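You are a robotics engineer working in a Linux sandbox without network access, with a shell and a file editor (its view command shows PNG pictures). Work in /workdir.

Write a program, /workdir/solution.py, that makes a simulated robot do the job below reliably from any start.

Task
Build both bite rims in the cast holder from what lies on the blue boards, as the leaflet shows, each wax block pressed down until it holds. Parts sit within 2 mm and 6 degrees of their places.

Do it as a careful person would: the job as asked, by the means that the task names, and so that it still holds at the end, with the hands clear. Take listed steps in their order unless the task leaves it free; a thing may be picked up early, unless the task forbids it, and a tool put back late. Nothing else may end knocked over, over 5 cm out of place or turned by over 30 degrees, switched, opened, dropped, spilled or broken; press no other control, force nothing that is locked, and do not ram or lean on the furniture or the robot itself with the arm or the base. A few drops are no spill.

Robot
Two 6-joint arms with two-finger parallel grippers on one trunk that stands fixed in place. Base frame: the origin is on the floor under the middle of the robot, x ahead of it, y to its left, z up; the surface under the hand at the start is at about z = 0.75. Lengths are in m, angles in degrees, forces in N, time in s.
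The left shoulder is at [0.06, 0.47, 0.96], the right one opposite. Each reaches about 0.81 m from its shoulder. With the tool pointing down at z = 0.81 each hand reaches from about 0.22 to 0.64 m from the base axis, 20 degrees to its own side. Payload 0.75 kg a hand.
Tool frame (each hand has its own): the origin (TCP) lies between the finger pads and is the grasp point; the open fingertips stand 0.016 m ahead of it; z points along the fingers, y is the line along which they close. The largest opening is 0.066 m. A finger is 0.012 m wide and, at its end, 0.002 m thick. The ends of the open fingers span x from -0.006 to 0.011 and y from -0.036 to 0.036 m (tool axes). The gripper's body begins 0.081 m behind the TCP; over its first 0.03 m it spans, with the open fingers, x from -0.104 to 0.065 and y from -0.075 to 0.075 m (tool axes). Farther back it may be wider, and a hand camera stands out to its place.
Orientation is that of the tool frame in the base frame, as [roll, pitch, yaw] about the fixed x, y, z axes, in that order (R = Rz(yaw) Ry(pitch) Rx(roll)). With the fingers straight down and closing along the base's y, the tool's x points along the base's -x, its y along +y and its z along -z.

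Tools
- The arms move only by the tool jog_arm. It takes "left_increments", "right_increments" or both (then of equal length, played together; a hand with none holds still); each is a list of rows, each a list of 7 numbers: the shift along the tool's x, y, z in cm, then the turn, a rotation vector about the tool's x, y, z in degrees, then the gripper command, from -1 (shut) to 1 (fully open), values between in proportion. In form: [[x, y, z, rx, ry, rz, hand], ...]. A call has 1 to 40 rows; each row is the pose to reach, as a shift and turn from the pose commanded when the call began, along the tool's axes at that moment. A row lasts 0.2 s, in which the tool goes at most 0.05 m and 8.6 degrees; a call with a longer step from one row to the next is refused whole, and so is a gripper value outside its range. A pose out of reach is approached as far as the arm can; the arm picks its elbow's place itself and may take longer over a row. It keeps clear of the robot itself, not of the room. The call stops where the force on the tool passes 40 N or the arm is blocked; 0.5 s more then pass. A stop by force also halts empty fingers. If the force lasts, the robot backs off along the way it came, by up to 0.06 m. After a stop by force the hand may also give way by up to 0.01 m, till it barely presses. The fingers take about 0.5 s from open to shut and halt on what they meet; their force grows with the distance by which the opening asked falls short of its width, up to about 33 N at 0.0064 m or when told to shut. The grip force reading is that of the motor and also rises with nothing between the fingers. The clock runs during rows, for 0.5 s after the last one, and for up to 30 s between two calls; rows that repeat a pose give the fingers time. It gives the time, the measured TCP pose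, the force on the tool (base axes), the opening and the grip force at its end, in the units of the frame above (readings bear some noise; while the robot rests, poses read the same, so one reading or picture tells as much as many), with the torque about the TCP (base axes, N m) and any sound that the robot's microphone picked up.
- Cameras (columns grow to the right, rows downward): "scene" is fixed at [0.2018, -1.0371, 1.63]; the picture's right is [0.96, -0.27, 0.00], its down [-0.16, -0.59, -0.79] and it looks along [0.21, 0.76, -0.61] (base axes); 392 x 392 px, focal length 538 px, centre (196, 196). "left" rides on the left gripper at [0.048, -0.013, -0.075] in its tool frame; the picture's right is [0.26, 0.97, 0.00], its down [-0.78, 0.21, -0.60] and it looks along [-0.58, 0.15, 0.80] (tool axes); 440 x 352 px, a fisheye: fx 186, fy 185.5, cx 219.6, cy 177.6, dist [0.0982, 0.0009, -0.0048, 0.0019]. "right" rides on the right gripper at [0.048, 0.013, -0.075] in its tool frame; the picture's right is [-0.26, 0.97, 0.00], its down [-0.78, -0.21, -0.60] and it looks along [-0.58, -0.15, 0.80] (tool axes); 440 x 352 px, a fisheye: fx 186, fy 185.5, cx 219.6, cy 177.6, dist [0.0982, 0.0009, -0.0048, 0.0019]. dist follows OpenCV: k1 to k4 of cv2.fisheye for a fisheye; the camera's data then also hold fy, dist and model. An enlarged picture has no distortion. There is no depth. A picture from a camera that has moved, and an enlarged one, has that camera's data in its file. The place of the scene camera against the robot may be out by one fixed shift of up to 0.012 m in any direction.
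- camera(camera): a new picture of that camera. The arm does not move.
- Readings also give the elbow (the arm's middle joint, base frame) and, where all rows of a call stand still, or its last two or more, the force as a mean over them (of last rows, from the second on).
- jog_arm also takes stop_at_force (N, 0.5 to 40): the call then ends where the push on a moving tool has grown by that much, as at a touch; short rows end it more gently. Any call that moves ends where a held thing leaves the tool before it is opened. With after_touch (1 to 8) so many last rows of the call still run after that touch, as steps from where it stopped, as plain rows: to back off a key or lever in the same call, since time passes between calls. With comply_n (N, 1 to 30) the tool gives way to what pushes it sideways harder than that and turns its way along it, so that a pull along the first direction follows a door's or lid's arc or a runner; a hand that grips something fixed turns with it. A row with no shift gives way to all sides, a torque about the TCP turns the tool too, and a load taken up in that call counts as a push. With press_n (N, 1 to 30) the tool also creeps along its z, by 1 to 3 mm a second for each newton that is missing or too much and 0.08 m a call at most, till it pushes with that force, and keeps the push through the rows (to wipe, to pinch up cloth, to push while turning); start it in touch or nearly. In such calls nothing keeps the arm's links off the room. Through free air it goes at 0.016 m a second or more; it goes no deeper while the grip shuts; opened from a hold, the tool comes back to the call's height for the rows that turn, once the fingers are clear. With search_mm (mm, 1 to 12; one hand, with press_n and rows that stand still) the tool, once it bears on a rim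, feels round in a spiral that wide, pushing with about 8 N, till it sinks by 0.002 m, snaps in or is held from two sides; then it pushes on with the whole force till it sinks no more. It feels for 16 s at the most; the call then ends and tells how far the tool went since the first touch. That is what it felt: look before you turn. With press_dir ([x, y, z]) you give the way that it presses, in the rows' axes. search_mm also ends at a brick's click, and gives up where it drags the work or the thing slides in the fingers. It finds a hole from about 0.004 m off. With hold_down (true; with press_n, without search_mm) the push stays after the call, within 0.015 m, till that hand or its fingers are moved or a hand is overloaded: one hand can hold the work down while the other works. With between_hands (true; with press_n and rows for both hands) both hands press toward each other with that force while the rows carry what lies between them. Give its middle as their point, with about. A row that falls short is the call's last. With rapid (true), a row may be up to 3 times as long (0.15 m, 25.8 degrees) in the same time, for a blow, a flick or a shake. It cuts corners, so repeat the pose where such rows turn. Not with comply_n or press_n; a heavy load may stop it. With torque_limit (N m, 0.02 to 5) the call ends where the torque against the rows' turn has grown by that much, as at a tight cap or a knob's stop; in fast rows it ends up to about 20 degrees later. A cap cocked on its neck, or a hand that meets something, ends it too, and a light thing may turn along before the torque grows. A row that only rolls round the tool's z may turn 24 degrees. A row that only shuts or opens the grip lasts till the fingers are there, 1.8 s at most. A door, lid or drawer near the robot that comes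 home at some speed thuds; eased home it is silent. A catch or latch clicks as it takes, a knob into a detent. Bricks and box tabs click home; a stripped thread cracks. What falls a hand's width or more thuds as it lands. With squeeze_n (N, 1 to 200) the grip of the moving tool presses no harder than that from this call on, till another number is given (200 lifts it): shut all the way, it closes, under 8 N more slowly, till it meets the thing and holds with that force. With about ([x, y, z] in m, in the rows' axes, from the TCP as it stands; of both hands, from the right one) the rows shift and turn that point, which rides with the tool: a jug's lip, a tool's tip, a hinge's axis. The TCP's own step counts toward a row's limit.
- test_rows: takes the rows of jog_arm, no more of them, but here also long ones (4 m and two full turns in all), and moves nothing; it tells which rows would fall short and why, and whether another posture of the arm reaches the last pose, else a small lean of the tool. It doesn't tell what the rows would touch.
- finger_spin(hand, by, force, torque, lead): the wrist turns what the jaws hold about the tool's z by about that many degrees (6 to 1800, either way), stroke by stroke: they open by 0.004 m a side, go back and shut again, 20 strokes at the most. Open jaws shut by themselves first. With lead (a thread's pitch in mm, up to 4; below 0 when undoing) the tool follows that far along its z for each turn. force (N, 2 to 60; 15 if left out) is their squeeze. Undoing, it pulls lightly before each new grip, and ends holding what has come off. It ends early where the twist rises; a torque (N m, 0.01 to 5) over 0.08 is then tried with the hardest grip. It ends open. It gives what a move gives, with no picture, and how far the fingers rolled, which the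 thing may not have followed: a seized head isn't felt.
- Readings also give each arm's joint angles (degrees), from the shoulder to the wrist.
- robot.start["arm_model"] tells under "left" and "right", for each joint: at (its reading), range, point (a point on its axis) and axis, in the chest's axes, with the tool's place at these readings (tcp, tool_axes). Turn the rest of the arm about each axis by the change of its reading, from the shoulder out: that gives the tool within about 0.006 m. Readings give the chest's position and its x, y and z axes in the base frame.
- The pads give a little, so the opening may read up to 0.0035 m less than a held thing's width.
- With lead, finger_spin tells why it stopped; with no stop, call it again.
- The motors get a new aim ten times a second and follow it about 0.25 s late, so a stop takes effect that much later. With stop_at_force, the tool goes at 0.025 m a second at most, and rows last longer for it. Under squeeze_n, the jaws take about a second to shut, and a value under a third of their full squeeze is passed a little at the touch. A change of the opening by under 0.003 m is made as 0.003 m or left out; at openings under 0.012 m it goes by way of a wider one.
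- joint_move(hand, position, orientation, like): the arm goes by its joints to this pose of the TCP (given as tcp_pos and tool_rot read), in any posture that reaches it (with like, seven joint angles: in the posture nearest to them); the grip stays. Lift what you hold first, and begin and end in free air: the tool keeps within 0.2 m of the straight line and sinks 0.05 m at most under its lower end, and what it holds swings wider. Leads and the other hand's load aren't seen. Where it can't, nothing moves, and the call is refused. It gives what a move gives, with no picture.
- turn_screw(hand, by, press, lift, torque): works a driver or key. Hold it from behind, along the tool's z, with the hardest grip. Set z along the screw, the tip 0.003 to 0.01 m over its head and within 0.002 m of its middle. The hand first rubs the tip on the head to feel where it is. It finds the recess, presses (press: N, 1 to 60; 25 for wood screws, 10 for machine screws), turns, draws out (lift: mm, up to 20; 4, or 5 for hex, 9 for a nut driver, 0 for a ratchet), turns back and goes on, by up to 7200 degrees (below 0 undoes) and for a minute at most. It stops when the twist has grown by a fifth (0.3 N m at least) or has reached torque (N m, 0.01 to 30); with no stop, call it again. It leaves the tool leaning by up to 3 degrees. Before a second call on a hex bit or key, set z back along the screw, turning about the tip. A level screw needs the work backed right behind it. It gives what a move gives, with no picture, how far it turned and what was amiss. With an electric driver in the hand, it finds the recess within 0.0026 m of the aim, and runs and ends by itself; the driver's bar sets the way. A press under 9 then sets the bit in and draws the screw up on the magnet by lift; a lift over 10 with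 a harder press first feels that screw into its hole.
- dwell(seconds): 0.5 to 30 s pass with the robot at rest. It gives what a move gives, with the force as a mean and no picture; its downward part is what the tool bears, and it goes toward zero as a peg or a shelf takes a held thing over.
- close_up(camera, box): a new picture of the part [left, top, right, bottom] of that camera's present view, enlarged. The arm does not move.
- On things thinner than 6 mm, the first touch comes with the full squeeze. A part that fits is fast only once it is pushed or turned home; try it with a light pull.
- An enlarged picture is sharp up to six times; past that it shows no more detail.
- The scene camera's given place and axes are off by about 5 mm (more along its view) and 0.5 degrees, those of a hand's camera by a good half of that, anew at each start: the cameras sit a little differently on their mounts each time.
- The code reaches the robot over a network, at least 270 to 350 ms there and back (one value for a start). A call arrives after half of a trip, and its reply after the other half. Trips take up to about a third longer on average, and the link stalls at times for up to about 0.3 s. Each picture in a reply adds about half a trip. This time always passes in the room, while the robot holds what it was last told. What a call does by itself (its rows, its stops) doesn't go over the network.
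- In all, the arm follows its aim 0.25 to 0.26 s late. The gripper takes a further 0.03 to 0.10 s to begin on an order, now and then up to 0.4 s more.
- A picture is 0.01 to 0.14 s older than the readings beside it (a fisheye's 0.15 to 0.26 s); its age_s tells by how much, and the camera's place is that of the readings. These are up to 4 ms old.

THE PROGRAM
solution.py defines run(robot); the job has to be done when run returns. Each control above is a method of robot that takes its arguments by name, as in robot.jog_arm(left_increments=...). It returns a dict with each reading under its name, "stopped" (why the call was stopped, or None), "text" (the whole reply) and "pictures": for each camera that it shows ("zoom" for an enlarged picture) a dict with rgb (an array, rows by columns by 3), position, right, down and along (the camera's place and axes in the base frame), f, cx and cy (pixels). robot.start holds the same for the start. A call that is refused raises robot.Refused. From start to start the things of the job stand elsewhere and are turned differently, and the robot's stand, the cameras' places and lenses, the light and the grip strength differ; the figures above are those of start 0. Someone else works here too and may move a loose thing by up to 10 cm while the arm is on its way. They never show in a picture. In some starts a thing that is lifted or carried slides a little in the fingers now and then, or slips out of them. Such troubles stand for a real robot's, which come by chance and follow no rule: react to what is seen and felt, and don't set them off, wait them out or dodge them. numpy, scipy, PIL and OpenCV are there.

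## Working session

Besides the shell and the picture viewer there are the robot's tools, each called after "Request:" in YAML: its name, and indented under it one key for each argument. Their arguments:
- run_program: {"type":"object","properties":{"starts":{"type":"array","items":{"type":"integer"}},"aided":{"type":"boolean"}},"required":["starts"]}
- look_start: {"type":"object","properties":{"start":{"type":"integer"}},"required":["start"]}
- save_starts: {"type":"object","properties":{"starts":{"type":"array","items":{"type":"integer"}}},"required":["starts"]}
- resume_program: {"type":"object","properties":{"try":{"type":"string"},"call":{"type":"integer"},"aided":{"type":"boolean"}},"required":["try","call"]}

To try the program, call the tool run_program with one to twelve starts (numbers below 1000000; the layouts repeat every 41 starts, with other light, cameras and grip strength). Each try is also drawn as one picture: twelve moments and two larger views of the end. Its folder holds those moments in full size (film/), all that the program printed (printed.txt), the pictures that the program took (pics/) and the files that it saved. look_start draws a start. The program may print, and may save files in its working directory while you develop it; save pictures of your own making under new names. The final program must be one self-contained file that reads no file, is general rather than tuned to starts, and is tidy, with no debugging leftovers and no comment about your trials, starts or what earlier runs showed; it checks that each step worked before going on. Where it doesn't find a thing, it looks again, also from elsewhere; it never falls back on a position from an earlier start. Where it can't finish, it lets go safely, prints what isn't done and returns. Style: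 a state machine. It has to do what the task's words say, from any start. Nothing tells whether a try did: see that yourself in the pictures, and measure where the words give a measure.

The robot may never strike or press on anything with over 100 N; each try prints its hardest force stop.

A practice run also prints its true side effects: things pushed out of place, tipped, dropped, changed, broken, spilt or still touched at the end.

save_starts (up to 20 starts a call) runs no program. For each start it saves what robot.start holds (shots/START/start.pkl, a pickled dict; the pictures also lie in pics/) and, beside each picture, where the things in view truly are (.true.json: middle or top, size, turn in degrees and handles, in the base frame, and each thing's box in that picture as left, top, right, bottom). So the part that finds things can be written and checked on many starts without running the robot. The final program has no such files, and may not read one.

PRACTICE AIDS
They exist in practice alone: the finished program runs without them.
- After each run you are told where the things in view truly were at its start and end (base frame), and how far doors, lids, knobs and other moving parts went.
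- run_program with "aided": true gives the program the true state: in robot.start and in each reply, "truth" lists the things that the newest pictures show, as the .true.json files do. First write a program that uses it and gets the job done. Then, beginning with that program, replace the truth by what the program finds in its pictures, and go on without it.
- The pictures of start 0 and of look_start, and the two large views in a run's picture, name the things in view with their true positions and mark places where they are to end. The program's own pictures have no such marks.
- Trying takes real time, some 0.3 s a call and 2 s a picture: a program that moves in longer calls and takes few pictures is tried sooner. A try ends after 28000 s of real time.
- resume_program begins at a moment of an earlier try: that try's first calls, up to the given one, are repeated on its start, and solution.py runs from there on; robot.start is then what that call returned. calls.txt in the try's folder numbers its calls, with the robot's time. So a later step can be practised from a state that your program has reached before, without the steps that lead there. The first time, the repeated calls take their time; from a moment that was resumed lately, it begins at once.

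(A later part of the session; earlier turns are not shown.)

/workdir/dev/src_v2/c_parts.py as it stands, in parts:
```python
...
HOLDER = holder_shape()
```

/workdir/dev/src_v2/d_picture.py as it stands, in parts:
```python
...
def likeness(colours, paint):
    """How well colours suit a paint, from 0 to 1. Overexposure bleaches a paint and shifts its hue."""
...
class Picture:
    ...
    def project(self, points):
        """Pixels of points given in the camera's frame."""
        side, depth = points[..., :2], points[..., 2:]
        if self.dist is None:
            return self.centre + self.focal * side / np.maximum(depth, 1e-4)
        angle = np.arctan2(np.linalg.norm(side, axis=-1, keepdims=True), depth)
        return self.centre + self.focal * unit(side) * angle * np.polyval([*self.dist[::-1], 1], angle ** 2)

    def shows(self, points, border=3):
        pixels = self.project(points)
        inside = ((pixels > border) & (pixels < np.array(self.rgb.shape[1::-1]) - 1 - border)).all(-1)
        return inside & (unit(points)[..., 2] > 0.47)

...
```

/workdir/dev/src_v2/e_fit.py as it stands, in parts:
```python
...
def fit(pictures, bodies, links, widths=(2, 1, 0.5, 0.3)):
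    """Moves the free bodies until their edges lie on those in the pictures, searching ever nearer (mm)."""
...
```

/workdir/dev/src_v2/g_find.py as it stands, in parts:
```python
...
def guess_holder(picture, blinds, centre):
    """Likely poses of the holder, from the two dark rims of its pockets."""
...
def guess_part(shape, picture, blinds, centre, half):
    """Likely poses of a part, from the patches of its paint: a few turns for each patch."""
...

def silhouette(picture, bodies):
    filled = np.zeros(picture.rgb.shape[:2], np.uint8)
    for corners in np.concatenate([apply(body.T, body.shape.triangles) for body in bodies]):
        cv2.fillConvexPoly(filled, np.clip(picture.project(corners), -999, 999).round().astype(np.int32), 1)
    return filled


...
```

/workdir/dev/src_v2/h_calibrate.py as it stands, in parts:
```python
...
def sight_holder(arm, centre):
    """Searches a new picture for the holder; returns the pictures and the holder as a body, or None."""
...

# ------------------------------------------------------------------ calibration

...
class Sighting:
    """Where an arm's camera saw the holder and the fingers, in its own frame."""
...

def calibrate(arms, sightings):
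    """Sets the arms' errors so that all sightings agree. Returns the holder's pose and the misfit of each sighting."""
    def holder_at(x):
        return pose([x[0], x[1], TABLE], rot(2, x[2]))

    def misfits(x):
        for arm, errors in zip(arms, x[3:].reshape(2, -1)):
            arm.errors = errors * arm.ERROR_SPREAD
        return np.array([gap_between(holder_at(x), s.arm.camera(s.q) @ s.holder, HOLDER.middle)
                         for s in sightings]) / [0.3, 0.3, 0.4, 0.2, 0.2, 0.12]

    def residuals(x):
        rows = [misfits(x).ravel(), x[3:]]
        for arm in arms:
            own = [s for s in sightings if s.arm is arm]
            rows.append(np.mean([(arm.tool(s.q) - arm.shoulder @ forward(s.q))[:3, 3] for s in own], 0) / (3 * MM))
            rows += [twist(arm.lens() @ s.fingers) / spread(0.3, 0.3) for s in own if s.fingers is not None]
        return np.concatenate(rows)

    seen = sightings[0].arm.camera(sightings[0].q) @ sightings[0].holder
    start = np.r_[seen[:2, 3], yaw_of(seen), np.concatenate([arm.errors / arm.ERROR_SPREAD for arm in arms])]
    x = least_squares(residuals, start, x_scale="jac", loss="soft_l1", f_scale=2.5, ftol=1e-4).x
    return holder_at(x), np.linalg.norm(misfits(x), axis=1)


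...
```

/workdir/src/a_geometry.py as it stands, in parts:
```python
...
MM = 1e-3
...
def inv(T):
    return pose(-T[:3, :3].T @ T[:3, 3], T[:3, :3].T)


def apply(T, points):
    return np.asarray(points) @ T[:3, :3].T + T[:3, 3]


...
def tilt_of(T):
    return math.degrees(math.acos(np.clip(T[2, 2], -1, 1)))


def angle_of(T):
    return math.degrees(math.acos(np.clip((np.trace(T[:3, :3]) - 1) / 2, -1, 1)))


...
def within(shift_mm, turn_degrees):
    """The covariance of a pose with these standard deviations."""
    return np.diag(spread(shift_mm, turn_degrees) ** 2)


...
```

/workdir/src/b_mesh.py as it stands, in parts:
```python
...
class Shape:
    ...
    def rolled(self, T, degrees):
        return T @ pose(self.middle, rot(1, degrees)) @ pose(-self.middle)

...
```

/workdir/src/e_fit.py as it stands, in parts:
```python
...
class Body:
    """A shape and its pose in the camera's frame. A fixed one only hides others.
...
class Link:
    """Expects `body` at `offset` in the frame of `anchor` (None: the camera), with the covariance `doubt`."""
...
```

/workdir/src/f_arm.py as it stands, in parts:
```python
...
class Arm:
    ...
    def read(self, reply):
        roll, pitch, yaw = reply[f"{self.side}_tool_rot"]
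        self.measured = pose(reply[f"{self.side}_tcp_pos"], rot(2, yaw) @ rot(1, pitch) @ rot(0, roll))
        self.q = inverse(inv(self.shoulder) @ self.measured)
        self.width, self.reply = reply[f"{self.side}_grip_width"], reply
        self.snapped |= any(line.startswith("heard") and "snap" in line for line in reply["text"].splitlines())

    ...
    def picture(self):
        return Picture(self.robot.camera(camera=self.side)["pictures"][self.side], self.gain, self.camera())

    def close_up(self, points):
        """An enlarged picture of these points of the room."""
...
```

```bash
cd /workdir; cat src/j_plan.py src/k_job.py
```

```text
# ------------------------------------------------------------------ planning

@functools.lru_cache(maxsize=None)
def finger_points(opening):
    points = fingers_shape(opening).points
    return points[(points[:, 2] > 0) | (np.arange(len(points)) % 5 == 0)]


class Route:
    """The costs of all ways to bring a part to its place: with one hold, or setting it down to take another."""

    STAGING_COST, SEAT_WEIGHT = 7, 1.5

    def __init__(self, arms, bench, part):
        self.bench, self.part = bench, part
        self.others = [thing for thing in bench.known() if thing is not part and thing not in bench.riders(part)]
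        self.skyline = bench.floor.skyline(self.others)
        self.cluttered = bench.floor.cluttered & (self.skyline < TABLE + MM)
        self.outmost = bench.outmost(part.middle())
        self.must_stage = part.askew and part.stagings < 5
        rolling = part.shape.rolls and toppled(part.T)
        self.holds = list(itertools.product(arms, part.grips + part.rolling_grips if rolling else part.grips))
        self.stages, crowding = self.find_stages([0, *part.shape.rolls] if rolling else [0])
        mishaps = 3 * np.array([part.mishaps[hold] for hold in self.holds])
        at_stage = np.array([self.posture_cost(hold, self.stages) for hold in self.holds]).T
        from_hold = at_seat = self.seat_costs(self.holds).min(0)
        for _ in range(3):
            self.from_stage = (at_stage + from_hold + mishaps).min(1) + crowding + self.STAGING_COST + 2 * part.stagings
            by_stage = (at_stage + self.from_stage[:, None]).min(0, initial=np.inf)
            from_hold = np.minimum(at_seat, by_stage)
        self.from_hold = mishaps + (by_stage if self.must_stage else from_hold)

    def find_stages(self, rolls):
        """Poses in which the part can be set down, and their cost for being far away or near other things."""
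        shape = self.part.shape
        stances = [shape.laid(pose(rotation=rot(2, yaw) @ rot(1, roll)) @ pose(-shape.middle), 0)
                   for roll in rolls for yaw in range(0, 360, 30)]
        radius = np.linalg.norm((shape.high - shape.low)[:2]) / 2
        spots = self.bench.floor.spots(radius + 6 * MM)
        edges = np.concatenate([apply(other.T, other.shape.points[::4]) for other in self.others])
        gaps = np.array([np.linalg.norm((edges - spot)[:, :2], axis=1).min() - radius for spot in spots])
        costs = 3 * ramp(gaps, 0.035, 0.012) + np.linalg.norm(spots - self.part.middle(), axis=1)
        chosen = np.flatnonzero(gaps > 12 * MM)
        chosen = chosen[::math.ceil(len(chosen) * len(stances) / 3000) or 1]
        stages = np.array([shifted(stance, spot) for spot in spots[chosen] for stance in stances]).reshape(-1, 4, 4)
        return stages, np.repeat(costs[chosen], len(stances))

    def posture_cost(self, hold, poses):
        """The cost of a hold at one or many poses of the part: for strain, lean, and room for the hand's body."""
        arm, grip = hold
        tools = poses @ grip.T
        lean = np.degrees(np.arctan2(-tools[..., 2, 0], -tools[..., 2, 2]))
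        body = np.swapaxes(tools[..., :3, :3] @ BODY.T + tools[..., :3, 3:], -1, -2)
        cells = self.bench.floor.at(body)
        room = np.minimum((body[..., 2] - self.skyline[cells]).min(-1), arm.clearance(body))
        cost = (strain(arm.joints(tools)) + strain(arm.joints(tools + pose(0.04 * UP) - np.eye(4)))) / 2
        cost = cost + grip.cost + ((lean + 6) / 22) ** 2 + 20 * ramp(room, 0.018, 0) ** 2
        cost = cost + 8 * (self.cluttered[cells] & (body[..., 2] < CRUISE)).any(-1)
        cost = cost + 40 * ramp(body[..., 0].max(-1), self.outmost - 0.01, self.outmost + 0.02)
        return np.where((arm.sign * tools[..., 1, 3] > -0.25) & (room > 0) & (abs(lean) < 65), cost, np.inf)

    def finger_cost(self, grip, T, play):
        """The cost of how near the fingers, opened by `play`, come to the bench and to other things."""
        floor = self.bench.floor
        points = apply(T @ grip.T, finger_points(round(min(grip.width + play, WIDEST) / MM)))
        underside = apply(T, self.part.shape.corners)[:, 2].min()
        ground = min((TABLE, TABLE + BOARD), key=lambda level: abs(level - underside))
        above = (points[:, 2] - floor.heights[floor.at(points)]).min() + np.clip(ground - underside, -4 * MM, 4 * MM)
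        return 30 * ramp(above, 1.5 * MM, -2.5 * MM) + sum(
            other.shape.touches(apply(inv(other.T), points)) @ [25, 2, 0.5]
            for other in self.others if np.linalg.norm((other.T - T)[:3, 3]) < 0.17)

    def costs(self, holds, T, play):
        """The whole cost of each hold with the part at T."""
        costs = np.array([self.posture_cost(hold, T) for hold in holds])
        for n in np.flatnonzero(np.isfinite(costs)):
            costs[n] += self.finger_cost(holds[n][1], T, play)
        return costs

    def seat_costs(self, holds):
        """The cost of seating the part with each hold, for each of the poses that its place allows."""
        goals = self.part.twins(self.bench.place_of(self.part))
        return self.SEAT_WEIGHT * np.array([self.costs(holds, T, 7 * MM) for T in goals])

    def best_hold(self, present, loyalty):
        """The arm and grip with which to pick the part up; the present ones are kept if they are nearly as good."""
        costs = self.costs(self.holds, self.part.T, 12 * MM) + self.from_hold
        costs -= [loyalty * (hold == present) for hold in self.holds]
        if not np.isfinite(costs.min()):
            raise Setback(f"no hand can bring the {self.part.name} to its place")
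        return self.holds[costs.argmin()]

    def best_stage(self, hold, forced):
        """Where to set the held part down, or None if it is best seated as it is held."""
        costs = np.r_[np.inf if forced or self.must_stage else self.seat_costs([hold]).min(),
                      self.posture_cost(hold, self.stages) + np.minimum(self.from_stage, 500)]
        if not np.isfinite(costs.min()):
            return self.part.shape.laid(self.part.T, self.bench.floor.under(self.part.middle()))
        return [None, *self.stages][costs.argmin()]


# ------------------------------------------------------------------ the job

HOLDER_VIEWS = ((0.21, 0, 0), (0.19, -70, 15), (0.21, -140, -12), (0.2, 140, 15), (0.19, 70, -18))
SURVEY = ((0.59, 0.08), (0.43, 0.08), (0.27, 0.08), (0.27, 0.28), (0.43, 0.28), (0.59, 0.28),
          (0.59, 0.48), (0.43, 0.48), (0.27, 0.48))
PATIENCE = 10


class Job:
    """The state machine. Each state is a method that returns the next one, or raises a Setback."""

    def __init__(self, robot):
        self.robot = robot
        self.arms = [Arm(robot, side) for side in ("left", "right")]
        self.bench = Bench()
        self.arm, self.part, self.grip, self.held = self.arms[0], None, None, None
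        self.stage, self.restage = None, False
        self.setbacks, self.trouble, self.upset = collections.Counter(), None, False

    def run(self):
        state = self.prepare
        while state:
            try:
                state = state()
            except (Setback, self.robot.Refused) as trouble:
                print(f"Setback in {state.__name__}: {trouble}")
                self.setbacks[self.part] += 1
                self.trouble = trouble
                state = self.recover if self.setbacks[self.part] <= PATIENCE + 3 else None
        missing = [part.name for part in self.bench.parts if part.offset is None]
        print("Not done: " + ", ".join(missing) if missing else "Both bite rims are built.")

    # -- steps that several states share

    def weary(self):
        return self.setbacks[self.part] > PATIENCE

    def use(self, arm):
        if arm is not self.arm:
            self.arm.park()
        self.arm = arm

    def route(self):
        return Route(self.arms, self.bench, self.part)

    def hold(self):
        return self.arm, Grip(inv(self.held), self.grip.width, self.grip.cost)

    def load(self):
        return apply(self.held, self.part.shape.corners)

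    def views(self, target, choices, outmost=None):
        """Brings the camera to each of these views of the target that the arm can take."""
        self.arm.opening = WIDEST
        for choice in choices:
            T = self.arm.view(target, outmost or self.bench.outmost(target), *choice)
            if T is not None:
                self.arm.travel(T)
                yield

    def nearest_arm(self, point):
        return min(self.arms, key=lambda arm: np.linalg.norm(arm.shoulder[:3, 3] - point))

    def feel(self):
        """Brings the pose of the held part up to date."""
        if self.held is not None:
            self.bench.move(self.part, self.arm.tool() @ self.held)

    def look_at_lying(self, any_stance=True):
        self.bench.observe(self.arm, self.part, self.bench.lying(self.part, any_stance), ROUGH, False)

    def look_at_held(self, widths, at_holder=False, turns=(0,)):
        """Finds the part in the fingers, which may have turned or shifted it but seldom tilt it."""
        self.feel()
        part, pinch = self.part, apply(self.arm.tool(), TIP - 4 * MM * UP)
        priors = [Prior(pose(pinch, rot(2, turn)) @ pose(-pinch) @ part.T, pinch, [1.5, 1.5, 0.8], [0.3, 0.3, 4],
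                        askew=part.askew) for turn in turns]
        priors.append(Prior(part.T, pinch, 3, 8, 0.12 if part.wax else 0.06, askew=True))
        self.bench.observe(self.arm, part, priors, widths, at_holder)
        self.held = inv(self.arm.tool()) @ part.T

    def bring(self, T, height, tolerance=None):
        """Moves the held part straight to a height (mm) above a pose."""
        goal = shifted(T @ inv(self.held), height * MM * UP)
        self.arm.slide(goal)
        if tolerance:
            self.arm.settle(goal, apply(self.held, self.part.shape.middle), tolerance)
        self.feel()

    def let_go(self):
        self.feel()
        self.held = None
        self.arm.grip(self.grip.width + 9 * MM)
        self.arm.slide(shifted(self.arm.tool(), 0.045 * UP))

    # -- states: getting to know the bench

    def prepare(self):
        for arm in self.arms:
            arm.sync()
            arm.park()
        return self.calibrate

    def calibrate(self):
        sightings, centre = [], np.array([0.47, 0.03, TABLE])
        for arm in self.arms:
            self.use(arm)
            for view in HOLDER_VIEWS:
                for _ in self.views(centre, [view]):
                    sighting = sight_holder(arm, HOLDER, centre)
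                    if sighting:
                        sightings.append(sighting)
                        centre = np.r_[(sighting.picture.T @ sighting.holder)[:2, 3], TABLE]
            if sum(sighting.arm is arm for sighting in sightings) < 2:
                raise Setback(f"the {arm.side} camera has not found the holder")
        calibrate(self.arms, sightings)
        for sighting in sightings:
            sight_fingers(sighting)
        holder, misfits = calibrate(self.arms, sightings)
        if misfits.max() > 12:
            raise Setback("the views of the holder disagree")
        self.bench.move(self.bench.holder, holder)
        return self.survey

    def survey(self):
        """Looks over the whole bench for the parts whose places are not known."""
        bench, finds = self.bench, []
        shapes = list(dict.fromkeys(part.shape for part in bench.parts if part.T is None))
        spin = (0, 60, -60)[self.setbacks[self.part] % 3]
        for arm in sorted(self.arms, key=lambda arm: arm is not self.arm):
            self.use(arm)
            for x, y in SURVEY:
                centre = np.array([x, arm.sign * y, TABLE])
                for _ in self.views(centre, [(0.26, spin)], bench.outmost(bench.holder.middle())):
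                    finds += bench.scan(arm, centre, shapes)
        bench.assign(finds)
        return self.choose

    def search(self):
        """Looks for the present part around the place where it was last."""
        bench, part = self.bench, self.part
        centre = np.r_[part.middle()[:2], TABLE]
        over_holder = np.linalg.norm(centre - bench.holder.T[:3, 3]) < 0.1
        bench.letdowns.append(part.middle())
        part.T = None
        self.use(self.nearest_arm(centre))
        for _ in self.views(centre, ((0.24, 0), (0.26, 90), (0.26, -90))):
            heights = (TABLE, TABLE + 0.027) if over_holder else (TABLE,)
            bench.assign(bench.scan(self.arm, centre, [part.shape], heights), choosy=True)
            if part.T is not None:
                return self.choose
        return self.survey

    def review(self):
        """Finds the holder anew and sees whether all that was built is still in its place."""
        bench, centre = self.bench, self.bench.holder.T[:3, 3]
        self.use(self.nearest_arm(centre))
        for _ in self.views(centre, HOLDER_VIEWS):
            sighting = sight_holder(self.arm, bench.assembly(), centre, [bench.holder.T])
            if sighting:
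                bench.move(bench.holder, levelled(sighting.picture.T @ sighting.holder, TABLE))
                break
        else:
            raise Setback("the holder cannot be found")
        for part in bench.built():
            if not part.wax and part.offset is not None and not any(
                    self.still_seated(part) for _ in self.views(part.middle(), HOLDER_VIEWS[:3])):
                bench.unfix(part)
        self.upset = False
        return self.choose if len(bench.built()) < len(bench.parts) else self.finish

    def still_seated(self, part):
        try:
            self.bench.observe(self.arm, part, self.bench.seated(part), FINE, True)
        except Setback:
            return False
        return self.bench.in_place(part)

    # -- states: putting one part on

    def choose(self):
        self.arm.snapped, self.grip, self.restage = False, None, False
        if self.weary():
            return self.finish
        self.part = next((part for part in self.bench.parts if part.offset is None), None)
        if self.upset or self.part is None:
            return self.review
        if self.part.T is None:
            raise Setback(f"the {self.part.name} has not been found")
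        if self.part.stagings > PATIENCE + self.setbacks[self.part] // 2:
            raise Setback(f"no good hold on the {self.part.name} is found")
        return self.approach

    def approach(self):
        """Brings the open hand over the part, choosing the hold anew until the closer look agrees with it."""
        part = self.part
        for attempt in range(6):
            arm, self.grip = self.route().best_hold((self.arm, self.grip), 2 + attempt)
            above = shifted(part.T @ self.grip.T, 0.05 * UP)
            if attempt and arm is self.arm and steps_between(arm.tool(), above, 0.02, 15) == 1:
                return self.grasp
            self.use(arm)
            arm.opening = min(self.grip.width + 14 * MM, WIDEST)
            arm.travel(above)
            self.look_at_lying()
        raise Setback(f"the views of the {part.name} disagree")

    def grasp(self):
        arm, part, grip = self.arm, self.part, self.grip
        arm.opening = min(grip.width + 14 * MM, WIDEST)
        arm.slide(shifted(part.T @ grip.T, 0.018 * UP))
        self.look_at_lying(any_stance=False)
        goal = part.T @ grip.T
        arm.settle(shifted(goal, 0.018 * UP), tolerance=2)
        arm.slide(goal)
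        if gap_between(goal, arm.tool(), TIP)[2] > 6 or arm.settle(goal, tolerance=1) > 3:
            raise Setback(f"the fingers do not get down around the {part.name}")
        arm.grip(0)
        if not -4 * MM < arm.width - grip.width < 3.5 * MM:
            raise Lost(f"the fingers have not closed on the {part.name}")
        if part.shape.rolls and grip.width < arm.width < 12 * MM:
            part.T = self.bench.other_stance(part)
        self.held = inv(arm.tool()) @ part.T
        arm.slide(shifted(arm.tool(), 0.03 * UP))
        self.look_at_held(ROUGH, turns=(0, 7, -7))
        return self.carry

    def carry(self):
        part, route = self.part, self.route()
        self.stage = route.best_stage(self.hold(), self.restage)
        if self.stage is not None:
            return self.set_down
        self.held = part.twins(self.held)[route.seat_costs([self.hold()]).argmin()]
        self.arm.travel(shifted(self.bench.place_of(part) @ inv(self.held), 0.04 * UP), self.load())
        return self.align

    def set_down(self):
        """Lays the part flat on a free spot, to take it again from there."""
        part, stage = self.part, self.stage
        part.stagings += 1
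        part.suspicion |= toppled(part.T)
        part.mishaps[self.arm, self.grip] += not part.askew
        self.arm.travel(shifted(stage @ inv(self.held), 0.015 * UP), self.load())
        self.look_at_held(ROUGH)
        self.bring(stage, 4, 2)
        self.bring(stage, -1)
        self.let_go()
        self.look_at_lying()
        return self.choose

    def align(self):
        """Brings the part over its place, lower and lower, judging it against its base in the same picture."""
        part, bench = self.part, self.bench
        self.look_at_held(ROUGH, at_holder=True)
        for height in part.hovers:
            last = height == part.hovers[-1]
            for attempt in range(5):
                self.bring(bench.place_of(part), height, 0.7 if last else 0.9)
                if self.arm.snapped:
                    return self.press
                self.look_at_held(FINE, at_holder=True)
                across, _, turned = bench.miss(part)
                if across < (0.6 if last else 1) + 0.15 * attempt and turned < 2 + 0.3 * attempt:
                    break
            else:
                raise Setback(f"the {part.name} cannot be brought over its place")
        return self.press if part.wax else self.lower

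    def lower(self):
        arm, part = self.arm, self.part
        self.bring(self.bench.place_of(part), 0)
        arm.press(apply(self.held, part.shape.middle), [4])
        self.feel()
        if self.bench.miss(part)[1] > 2.5:
            raise Setback(f"the {part.name} does not go down")
        return self.release

    def press(self):
        """Presses the block until it snaps on. A straight one that will not may be upside down."""
        arm, part = self.arm, self.part
        arm.press(apply(self.held, part.shape.middle), [6, 10, 14, 19, 24, 29])
        if arm.snapped:
            return self.release
        self.restage, part.suspicion = True, part.suspicion + 1
        if part.shape.rolls and part.suspicion > 1:
            self.held, part.suspicion = part.shape.rolled(self.held, 180), 0
        raise Setback(f"the {part.name} does not take hold")

    def release(self):
        part, bench = self.part, self.bench
        self.let_go()
        bench.observe(self.arm, part, bench.seated(part), FINE, True)
        if not part.wax and not bench.in_place(part):
            raise Setback(f"the {part.name} is not in its place")
        bench.fix(part)
        return self.choose

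    # -- states: setbacks and the end

    def recover(self):
        """Gets the hand clear, and takes the job up again from what there is to see."""
        arm, part = self.arm, self.part
        self.upset |= isinstance(self.trouble, Upset)
        self.feel()
        if arm.snapped:
            self.bench.fix(part)
        elif self.grip:
            part.mishaps[arm, self.grip] += not isinstance(self.trouble, Lost)
        holding = self.held is not None and not arm.snapped and arm.width > self.grip.width - 5 * MM
        lost = isinstance(self.trouble, Lost) or self.held is not None
        if not holding:
            self.held = None
            if arm.opening == 0:
                arm.grip(self.grip.width + 9 * MM)
        arm.slide(shifted(arm.tool(), np.clip(CRUISE - apply(arm.tool(), TIP)[2], 0.01, 0.06) * UP))
        arm.sync()
        if holding:
            self.feel()
            self.restage |= self.upset or self.weary() or self.setbacks[part] % 2 == 0
            return self.carry
        if self.weary():
            return self.finish
        if self.bench.holder.T is None:
            return self.calibrate
        if part and part.offset is None and (lost or part.T is None):
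            return self.survey if part.T is None else self.search
        return self.choose

    def finish(self):
        self.arm.park()


def run(robot):
    Job(robot).run()
```

```bash
cd /workdir; python3 - <<'EOF'
import re
g=open('src/g_find.py').read()
i=g.index('def silhouette(picture, bodies):')
g=g[:i]+'''def silhouette(picture, body):
    filled = np.zeros(picture.rgb.shape[:2], np.uint8)
    for corners in apply(body.T, body.shape.triangles):
        cv2.fillConvexPoly(filled, np.clip(picture.project(corners), -999, 999).round().astype(np.int32), 1)
    return filled


def coverage(picture, body, blinds):
    """How much of a body's outline is filled with its paint, and how much of a band just outside it."""
    inside, free = silhouette(picture, body), silhouette(picture, blinds) == 0
    band = np.ones((2 * round(2 * MM * picture.f / np.linalg.norm(body.T[:3, 3])) + 1,) * 2)
    ring = (cv2.dilate(inside, band) > cv2.dilate(inside, np.ones((3, 3)))) & free
    own = likeness(picture.rgb, body.shape.paint[0])
    inside = (inside > 0) & free
    return own[inside].sum() / (inside.sum() + 1), own[ring].sum() / (ring.sum() + 1)


ROUGH, FINE = (3, 2, 1.2, 0.6, 0.3), (1.5, 0.8, 0.4, 0.3)


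def best_fit(pictures, shape, guesses, blinds, doubt):
    """Fits a shape from each guess (room poses) and returns the body that suits the pictures best."""
    bodies = [Body(shape, inv(pictures[0].T) @ guess) for guess in guesses]
    for body in bodies:
        fit(pictures, [body, blinds], [Link(None, body, body.T, doubt)], ROUGH)
    return max(bodies, key=lambda body: body.score)


def sight_part(shape, arm, picture, centre, half):
    """Yields the rating and room pose of each likely part of this shape in an enlarged picture."""
    fingers = arm.fingers()
    for guesses in guess_part(shape, picture, fingers, centre, half):
        guesses += [shape.rolled(guesses[0], roll) for roll in shape.rolls[:1]]
        body = best_fit([picture], shape, guesses, fingers, within([5, 5, 3], [8, 8, 10]))
        inside, ring = coverage(picture, body, fingers)
        T = picture.T @ body.T
        if picture.shows(apply(body.T, shape.corners)).all():
            yield body.score * (inside - 0.5 * ring), shape.rolled(T, -90) if shape.rolls and toppled(T) else T
'''
open('src/g_find.py','w').write(g)
h=open('src/h_calibrate.py').read()
i=h.index('# ------------------------------------------------------------------ calibration')
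h='\n\n'+h[i:]
h=h.replace('''def calibrate(arms, sightings):''','''def sight_holder(arm, shape, centre, known=()):
    """Searches a new picture for the holder, which has this shape by now. Returns a sighting or None."""
    wide, fingers = arm.picture(), arm.fingers()
    guesses = guess_holder(wide, fingers, centre)
    pictures = [wide, arm.close_up(apply(guesses[0], HOLDER.corners))]
    body = best_fit(pictures, shape, [*guesses, *known], fingers, within(8, 4))
    return Sighting(arm, arm.q, wide, body.T) if body.score > 0.45 and body.seen > 0.3 else None


def calibrate(arms, sightings):''')
open('src/h_calibrate.py','w').write(h)
a=open('src/a_geometry.py').read()
a=a.replace('''def angle_of(T):''','''def toppled(T):
    return tilt_of(T) > 50


def angle_of(T):''')
open('src/a_geometry.py','w').write(a)
EOF
cat dev/build.sh; cat dev/hook.py; cat dev/vis.py; cat dev/plantest.py; python3 -m pyflakes --version
```

```text
#!/bin/sh
cd /workdir; cat src/*.py $@ > solution.py; python -m py_compile solution.py

# ---- development only
import pickle as _pk, time as _tm, traceback as _tb
np.set_printoptions(precision=1,suppress=True,linewidth=200,sign=' ',floatmode='fixed')
LOG=[];TRUTH={'clock':0};NOTES=[]
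TRUENAME={'mint cast':'mint upper jaw cast','yellow cast':'yellow lower jaw cast','curved block':'curved wax block','cast holder':'twin cast holder'}
class Recorder:
    def __init__(s,robot):
        s._r=robot;s.start=robot.start;s.Refused=robot.Refused;LOG.append(dict(call='start',reply=robot.start));TRUTH['last']=robot.start.get('truth')
    def __getattr__(s,name):
        def f(**kw):
            e=dict(call=name,kw=kw,cpu=_tm.process_time(),real=_tm.time());LOG.append(e)
            try: r=getattr(s._r,name)(**kw)
            except s.Refused as x: e['refused']=str(x);raise
            e['reply']=r;TRUTH['last']=r.get('truth') or TRUTH.get('last');TRUTH['clock']=r.get('clock',TRUTH['clock'])
            for l in r.get('text','').splitlines():
                if any(k in l.lower() for k in('sound','click','thud','heard','stopped')): say('   !!',l)
            return r
        return f
_out=open('trace.txt','w')
def say(*a): print('%4d %4d'%(len(LOG)-1,TRUTH['clock']),*a,file=_out,flush=True)
def truth_of(part):
    n=TRUENAME.get(part.name) or ('straight %s wax block'%part.name.split()[1] if part.symmetric else part.name)
    c=[t for t in TRUTH.get('last') or [] if t['name']==n]
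    return min(c,key=lambda t:np.linalg.norm(np.array(t['centre'])-apply(part.T,part.shape.middle))) if c else None
def versus(part):
    t=truth_of(part) if part.T is not None else None
    if not t: return ''
    P=part.corners();m=180 if part.symmetric else 360
    return 'err%s yaw%5.1f tilt %.1f/%.1f'%((apply(part.T,part.shape.middle)-t['centre'])*1e3,(yaw_of(part.T)-t['yaw']+m/2)%m-m/2,tilt_of(part.T),t['tilt'])
def _wrap(cls,name,after):
    f=getattr(cls,name)
    def g(s,*a,**k):
        n=len(LOG)
        try: r=f(s,*a,**k)
        except Setback as x:
            if not getattr(x,'said',0): say('  XX',name,x,np.array(getattr(s,'scores',[]))*100 if name=='observe' else '',versus(s.part) if name=='observe' else '');x.said=1
            raise
        after(s,r,len(LOG)-n,*a,**k);return r
    g.__name__=name;setattr(cls,name,g)
def _miss(b,p): return min((gap_between(np.eye(4),inv(b.place_of(p))@T,p.shape.middle) for T in p.twins(p.T)),key=lambda g:abs(g[3:]).sum())
def _obs(s,r,n,doubt,widths=None,at_holder=False,**k):
    b=s.bench
    say('    obs',(np.array(s.scores)*100).astype(int),versus(s.part),*(('miss',_miss(b,s.part),'H',versus(b.holder)[:20]) if at_holder else ()),*(('held',gap_between(np.eye(4),s.held@s.grip.T,TIP)) if s.held is not None and not at_holder else ()))
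    A=(b.holder,*b.parts);NOTES.append(dict(n=len(LOG)-1,part=b.parts.index(s.part),T=[None if p.T is None else p.T.copy() for p in A],built=[p.offset is not None or p is b.holder for p in A],side=s.arm.side,errors=s.arm.errors.copy(),held=s.held,at_holder=at_holder))
_wrap(Job,'observe',_obs)
_wrap(Arm,'settle',lambda s,r,n,T,point=TIP,*a,**k:n and say('    settle',n,'calls',gap_between(T,s.tool(),point)))
_wrap(Arm,'grip',lambda s,r,n,o:say('    grip %.1f -> %.1f'%(o*1e3,s.width*1e3)))
_wrap(Arm,'press',lambda s,r,n,*a,**k:say('    press',n-1,[e['reply'].get(s.side+'_mean force') for e in LOG[-n:]][-2]))
_wrap(Route,'best_hold',lambda s,r,n,present:r!=present and say('  hold',s.part.name,r[0].side,'w %.0f'%(r[1].width*1e3),'lean %.0f'%np.degrees(np.arcsin(-(s.part.T@r[1].T)[2,0])),'q',r[0].joints(s.part.T@r[1].T)))
_wrap(Route,'best_stage',lambda s,r,n,*a,**k:r is not None and say('  stage',r[:3,3]*1e3,'%.0f %.0f'%(yaw_of(r),tilt_of(r))))
_wrap(Job,'calibrate',lambda s,r,n:say('calibrated',s.misfits,versus(s.bench.holder)))
def _sv(s,r,n):
    for p in s.bench.parts: say('  found',p.name,None if p.T is None else p.middle()*1e3,' '.join('%.2f@%d,%d'%(v,*apply(T,p.shape.middle)[:2]*1e3) for v,sh,T in s.finds if sh is p.shape))
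_wrap(Job,'survey',_sv)
for _n in('choose','approach','grasp','align','lower','press'): _wrap(Job,_n,lambda *a:0)
for _n in('search','recover','set_down','release'): _wrap(Job,_n,lambda s,r,n,*a,_n=_n:say('done',_n,s.part and s.part.name,s.part.middle()*1e3 if s.part and s.part.T is not None else None))
_run=run
def run(robot):
    try: _run(Recorder(robot))
    except Exception: _tb.print_exc()
    finally:
        for e in LOG:
            for p in e.get('reply',{}).get('pictures',{}).values(): p['rgb']=cv2.imencode('.png',np.asarray(p['rgb']))[1]
        _pk.dump(LOG,open('log.pkl','wb'));_pk.dump(NOTES,open('notes.pkl','wb'));print('calls',len(LOG),'cpu %.0f'%_tm.process_time())
import sys,pickle,time,glob,os; sys.path.insert(0,'/workdir/dev')
from PIL import Image
from tile import tile
for f in sorted(glob.glob('/workdir/src/*.py')): exec(compile(open(f).read(),f,'exec'))
if 'likeness' not in globals(): exec(open('/workdir/dev/colour0.py').read())
np.set_printoptions(precision=2,suppress=True,linewidth=200)
def u8(rgb,g=.8): return np.clip(255*(np.maximum(rgb,0)/255)**g,0,255).astype('u1')
def draw(pic,bodies,S=1,crop=None,text=None):
    im=cv2.resize(u8(pic.rgb),None,fx=S,fy=S,interpolation=cv2.INTER_CUBIC)
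    tri=np.concatenate([apply(b.T,b.shape.triangles) for b in bodies]);U=[]
    for b in bodies:
        o=Outline(b,tri,[pic])
        if len(o.index)<4: continue
        o.scan([pic],1*MM);sure=o.misses(.3*MM)[1];uv=(pic.project(o.points)+.5)*S-.5
        if not b.fixed: U.append(uv)
        for p,s in zip(uv,sure): cv2.circle(im,tuple((p*16).astype(int)),int(10*S**.7),(0,255,0) if s>.5 else (255,255,0) if b.fixed else (255,0,255),-1,cv2.LINE_AA,4)
    if crop and U:
        U=np.concatenate(U);c=(U.min(0)+U.max(0))/2;h=max(np.ptp(U,axis=0).max()*.6,30);im=cv2.getRectSubPix(im,(int(2*h),int(2*h)),tuple(map(float,c)))
    return im
def show(ims,n=4,sz=440,labels=None,out='/workdir/view/a.png'): Image.fromarray(tile(ims,n,sz,labels)).save(out)
def load(run):
    L=pickle.load(open(f'/workdir/runs/{run}/log.pkl','rb'))
    for e in L:
        for p in e.get('reply',{}).get('pictures',{}).values():
            if p['rgb'].ndim<3: p['rgb']=cv2.imdecode(p['rgb'],-1)
    return L
def true_pose(t,shape): 
    T=pose(t['centre'],rot(2,t['yaw']));return T@pose(-shape.middle)
class Rb:
    def __init__(s,L): s.start=L[0]['reply']
def replay(L):
    """yields (entry, arm) with the arm's readings up to date"""
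    arms={s:Arm(Rb(L),s) for s in('left','right')}
    for e in L[1:]:
        if 'reply' not in e: continue
        if 'left_tcp_pos' in e['reply']:
            for a in arms.values(): a.read(e['reply'])
        yield e,arms
S11=[0,1,2,3,4,5,7,8,10,12,14,16]
SHAPES={'mint upper jaw cast':cast_shape('mint',False),'yellow lower jaw cast':cast_shape('yellow',True),'upper baseplate':baseplate_shape('magenta',True),'lower baseplate':baseplate_shape('brown',False),'curved wax block':curved_shape(),'straight red wax block':bar_shape('red',24),'straight pink wax block':bar_shape('pink',29)}
PAINT={k:v.paint[0] for k,v in SHAPES.items()}
def mask_of(pic,body,erode=0):
    m=np.zeros(pic.rgb.shape[:2],'u1');P=apply(body.T,body.shape.triangles)
    if (unit(P)[...,2]<.3).any() and pic.dist is None: P=P[(unit(P)[...,2]>.3).all(1)]
    for t in pic.project(P): cv2.fillConvexPoly(m,np.round(np.clip(t,-2000,2000)*16).astype(np.int32),1,8,4)
    if erode>0: m=cv2.erode(m,np.ones((2*erode+1,)*2))
    if erode<0: m=cv2.dilate(m,np.ones((1-2*erode,)*2))
    return m>0
def notes(run): return pickle.load(open(f'/workdir/runs/{run}/notes.pkl','rb'))
def shot(L,n): return list(L[n]['reply']['pictures'].values())[0]
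def scene(L,N,n,which=None):
    """pictures and bodies of the observation that ended at call n"""
    note=[x for x in N if x['n']==n][0];a=Arm(Rb(L),note['side']);a.errors=note['errors']
    k=n
    while L[k]['call'] in('camera','close_up'): k-=1
    a.read(L[k]['reply']);pics=[Picture(shot(L,i),a.gain,a.camera()) for i in range(k+1,n+1)]
    h=Part('cast holder',HOLDER);P=[h,*leaflet(h)]
    for p,T in zip(P,note['T']): p.T=T
    return a,pics,P,note
from vis import *
from truth import truth
TRUENAME={'mint cast':'mint upper jaw cast','yellow cast':'yellow lower jaw cast','curved block':'curved wax block','cast holder':'twin cast holder'}
SIDE=int(os.environ.get('SIDE',90))
class R0:
    def __init__(s,n): s.start=pickle.load(open(f'/workdir/shots/{n}/start.pkl','rb'))
def world(s):
    j=Job(R0(s));tr=truth(s);used=[]
    for p in(j.bench.holder,*j.bench.parts):
        n=TRUENAME.get(p.name) or ('straight %s wax block'%p.name.split()[1] if p.symmetric else p.name)
        t=[t for t in tr if t['name']==n and t not in used][0];used.append(t);p.T=true_pose(t,p.shape)
        if t['tilt']>60: p.T=p.T@pose(p.shape.middle,rot(1,SIDE))@pose(-p.shape.middle)
    f=j.bench.floor;f.weight[:]=1;f.votes[0]=(f.cells[...,0]<max(t['centre'][0] for t in tr if 'rim board' in t['name'])+.11)
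    for t in tr:
        if 'rim board' in t['name']:
            m=(abs((f.cells-t['centre'][:2])@rot(2,t['yaw'])[:2,:2])<[.1,.095]).all(-1);f.votes[1][m]=1;f.votes[0][m]=0
    for p in(j.bench.holder,*j.bench.parts):
        m=p.shape.touches(apply(inv(p.T),np.dstack([f.cells,np.full(f.SIZE,.74)])[...,None,:]))[...,0];f.votes[:,m]=0
    f.update();return j
if __name__=='__main__':
  for s in map(int,sys.argv[1:]):
    j=world(s);o='';t0=time.time()
    for p in j.bench.parts:
        o+=' |'
        try:
            for k in range(4):
                R=Route(j.arms,j.bench,p);a,g=R.best_hold(None);pc=R.costs([(a,g)],p.T,12*MM)[0];st=R.best_stage((a,g))
                o+=' %s%d:%d'%(a.side[0],g.width*1e3,round(np.degrees(np.arcsin(-(p.T@g.T)[2,0]))))+('(%.0f)'%pc if pc>4 else '')
                if st is None: c=R.seat_costs([(a,g)]);o+=' e%d c%.0f'%(a.joints(p.twins(j.bench.place_of(p))[c.argmin()]@g.T)[2],c.min());break
                p.T=st;p.stagings+=1
        except Setback: o+=' X'
        p.offset=p.seat;p.T=p.base.T@p.offset
    print(s,o,'%.0fs'%(time.time()-t0))
python3.13: No module named pyflakes
```

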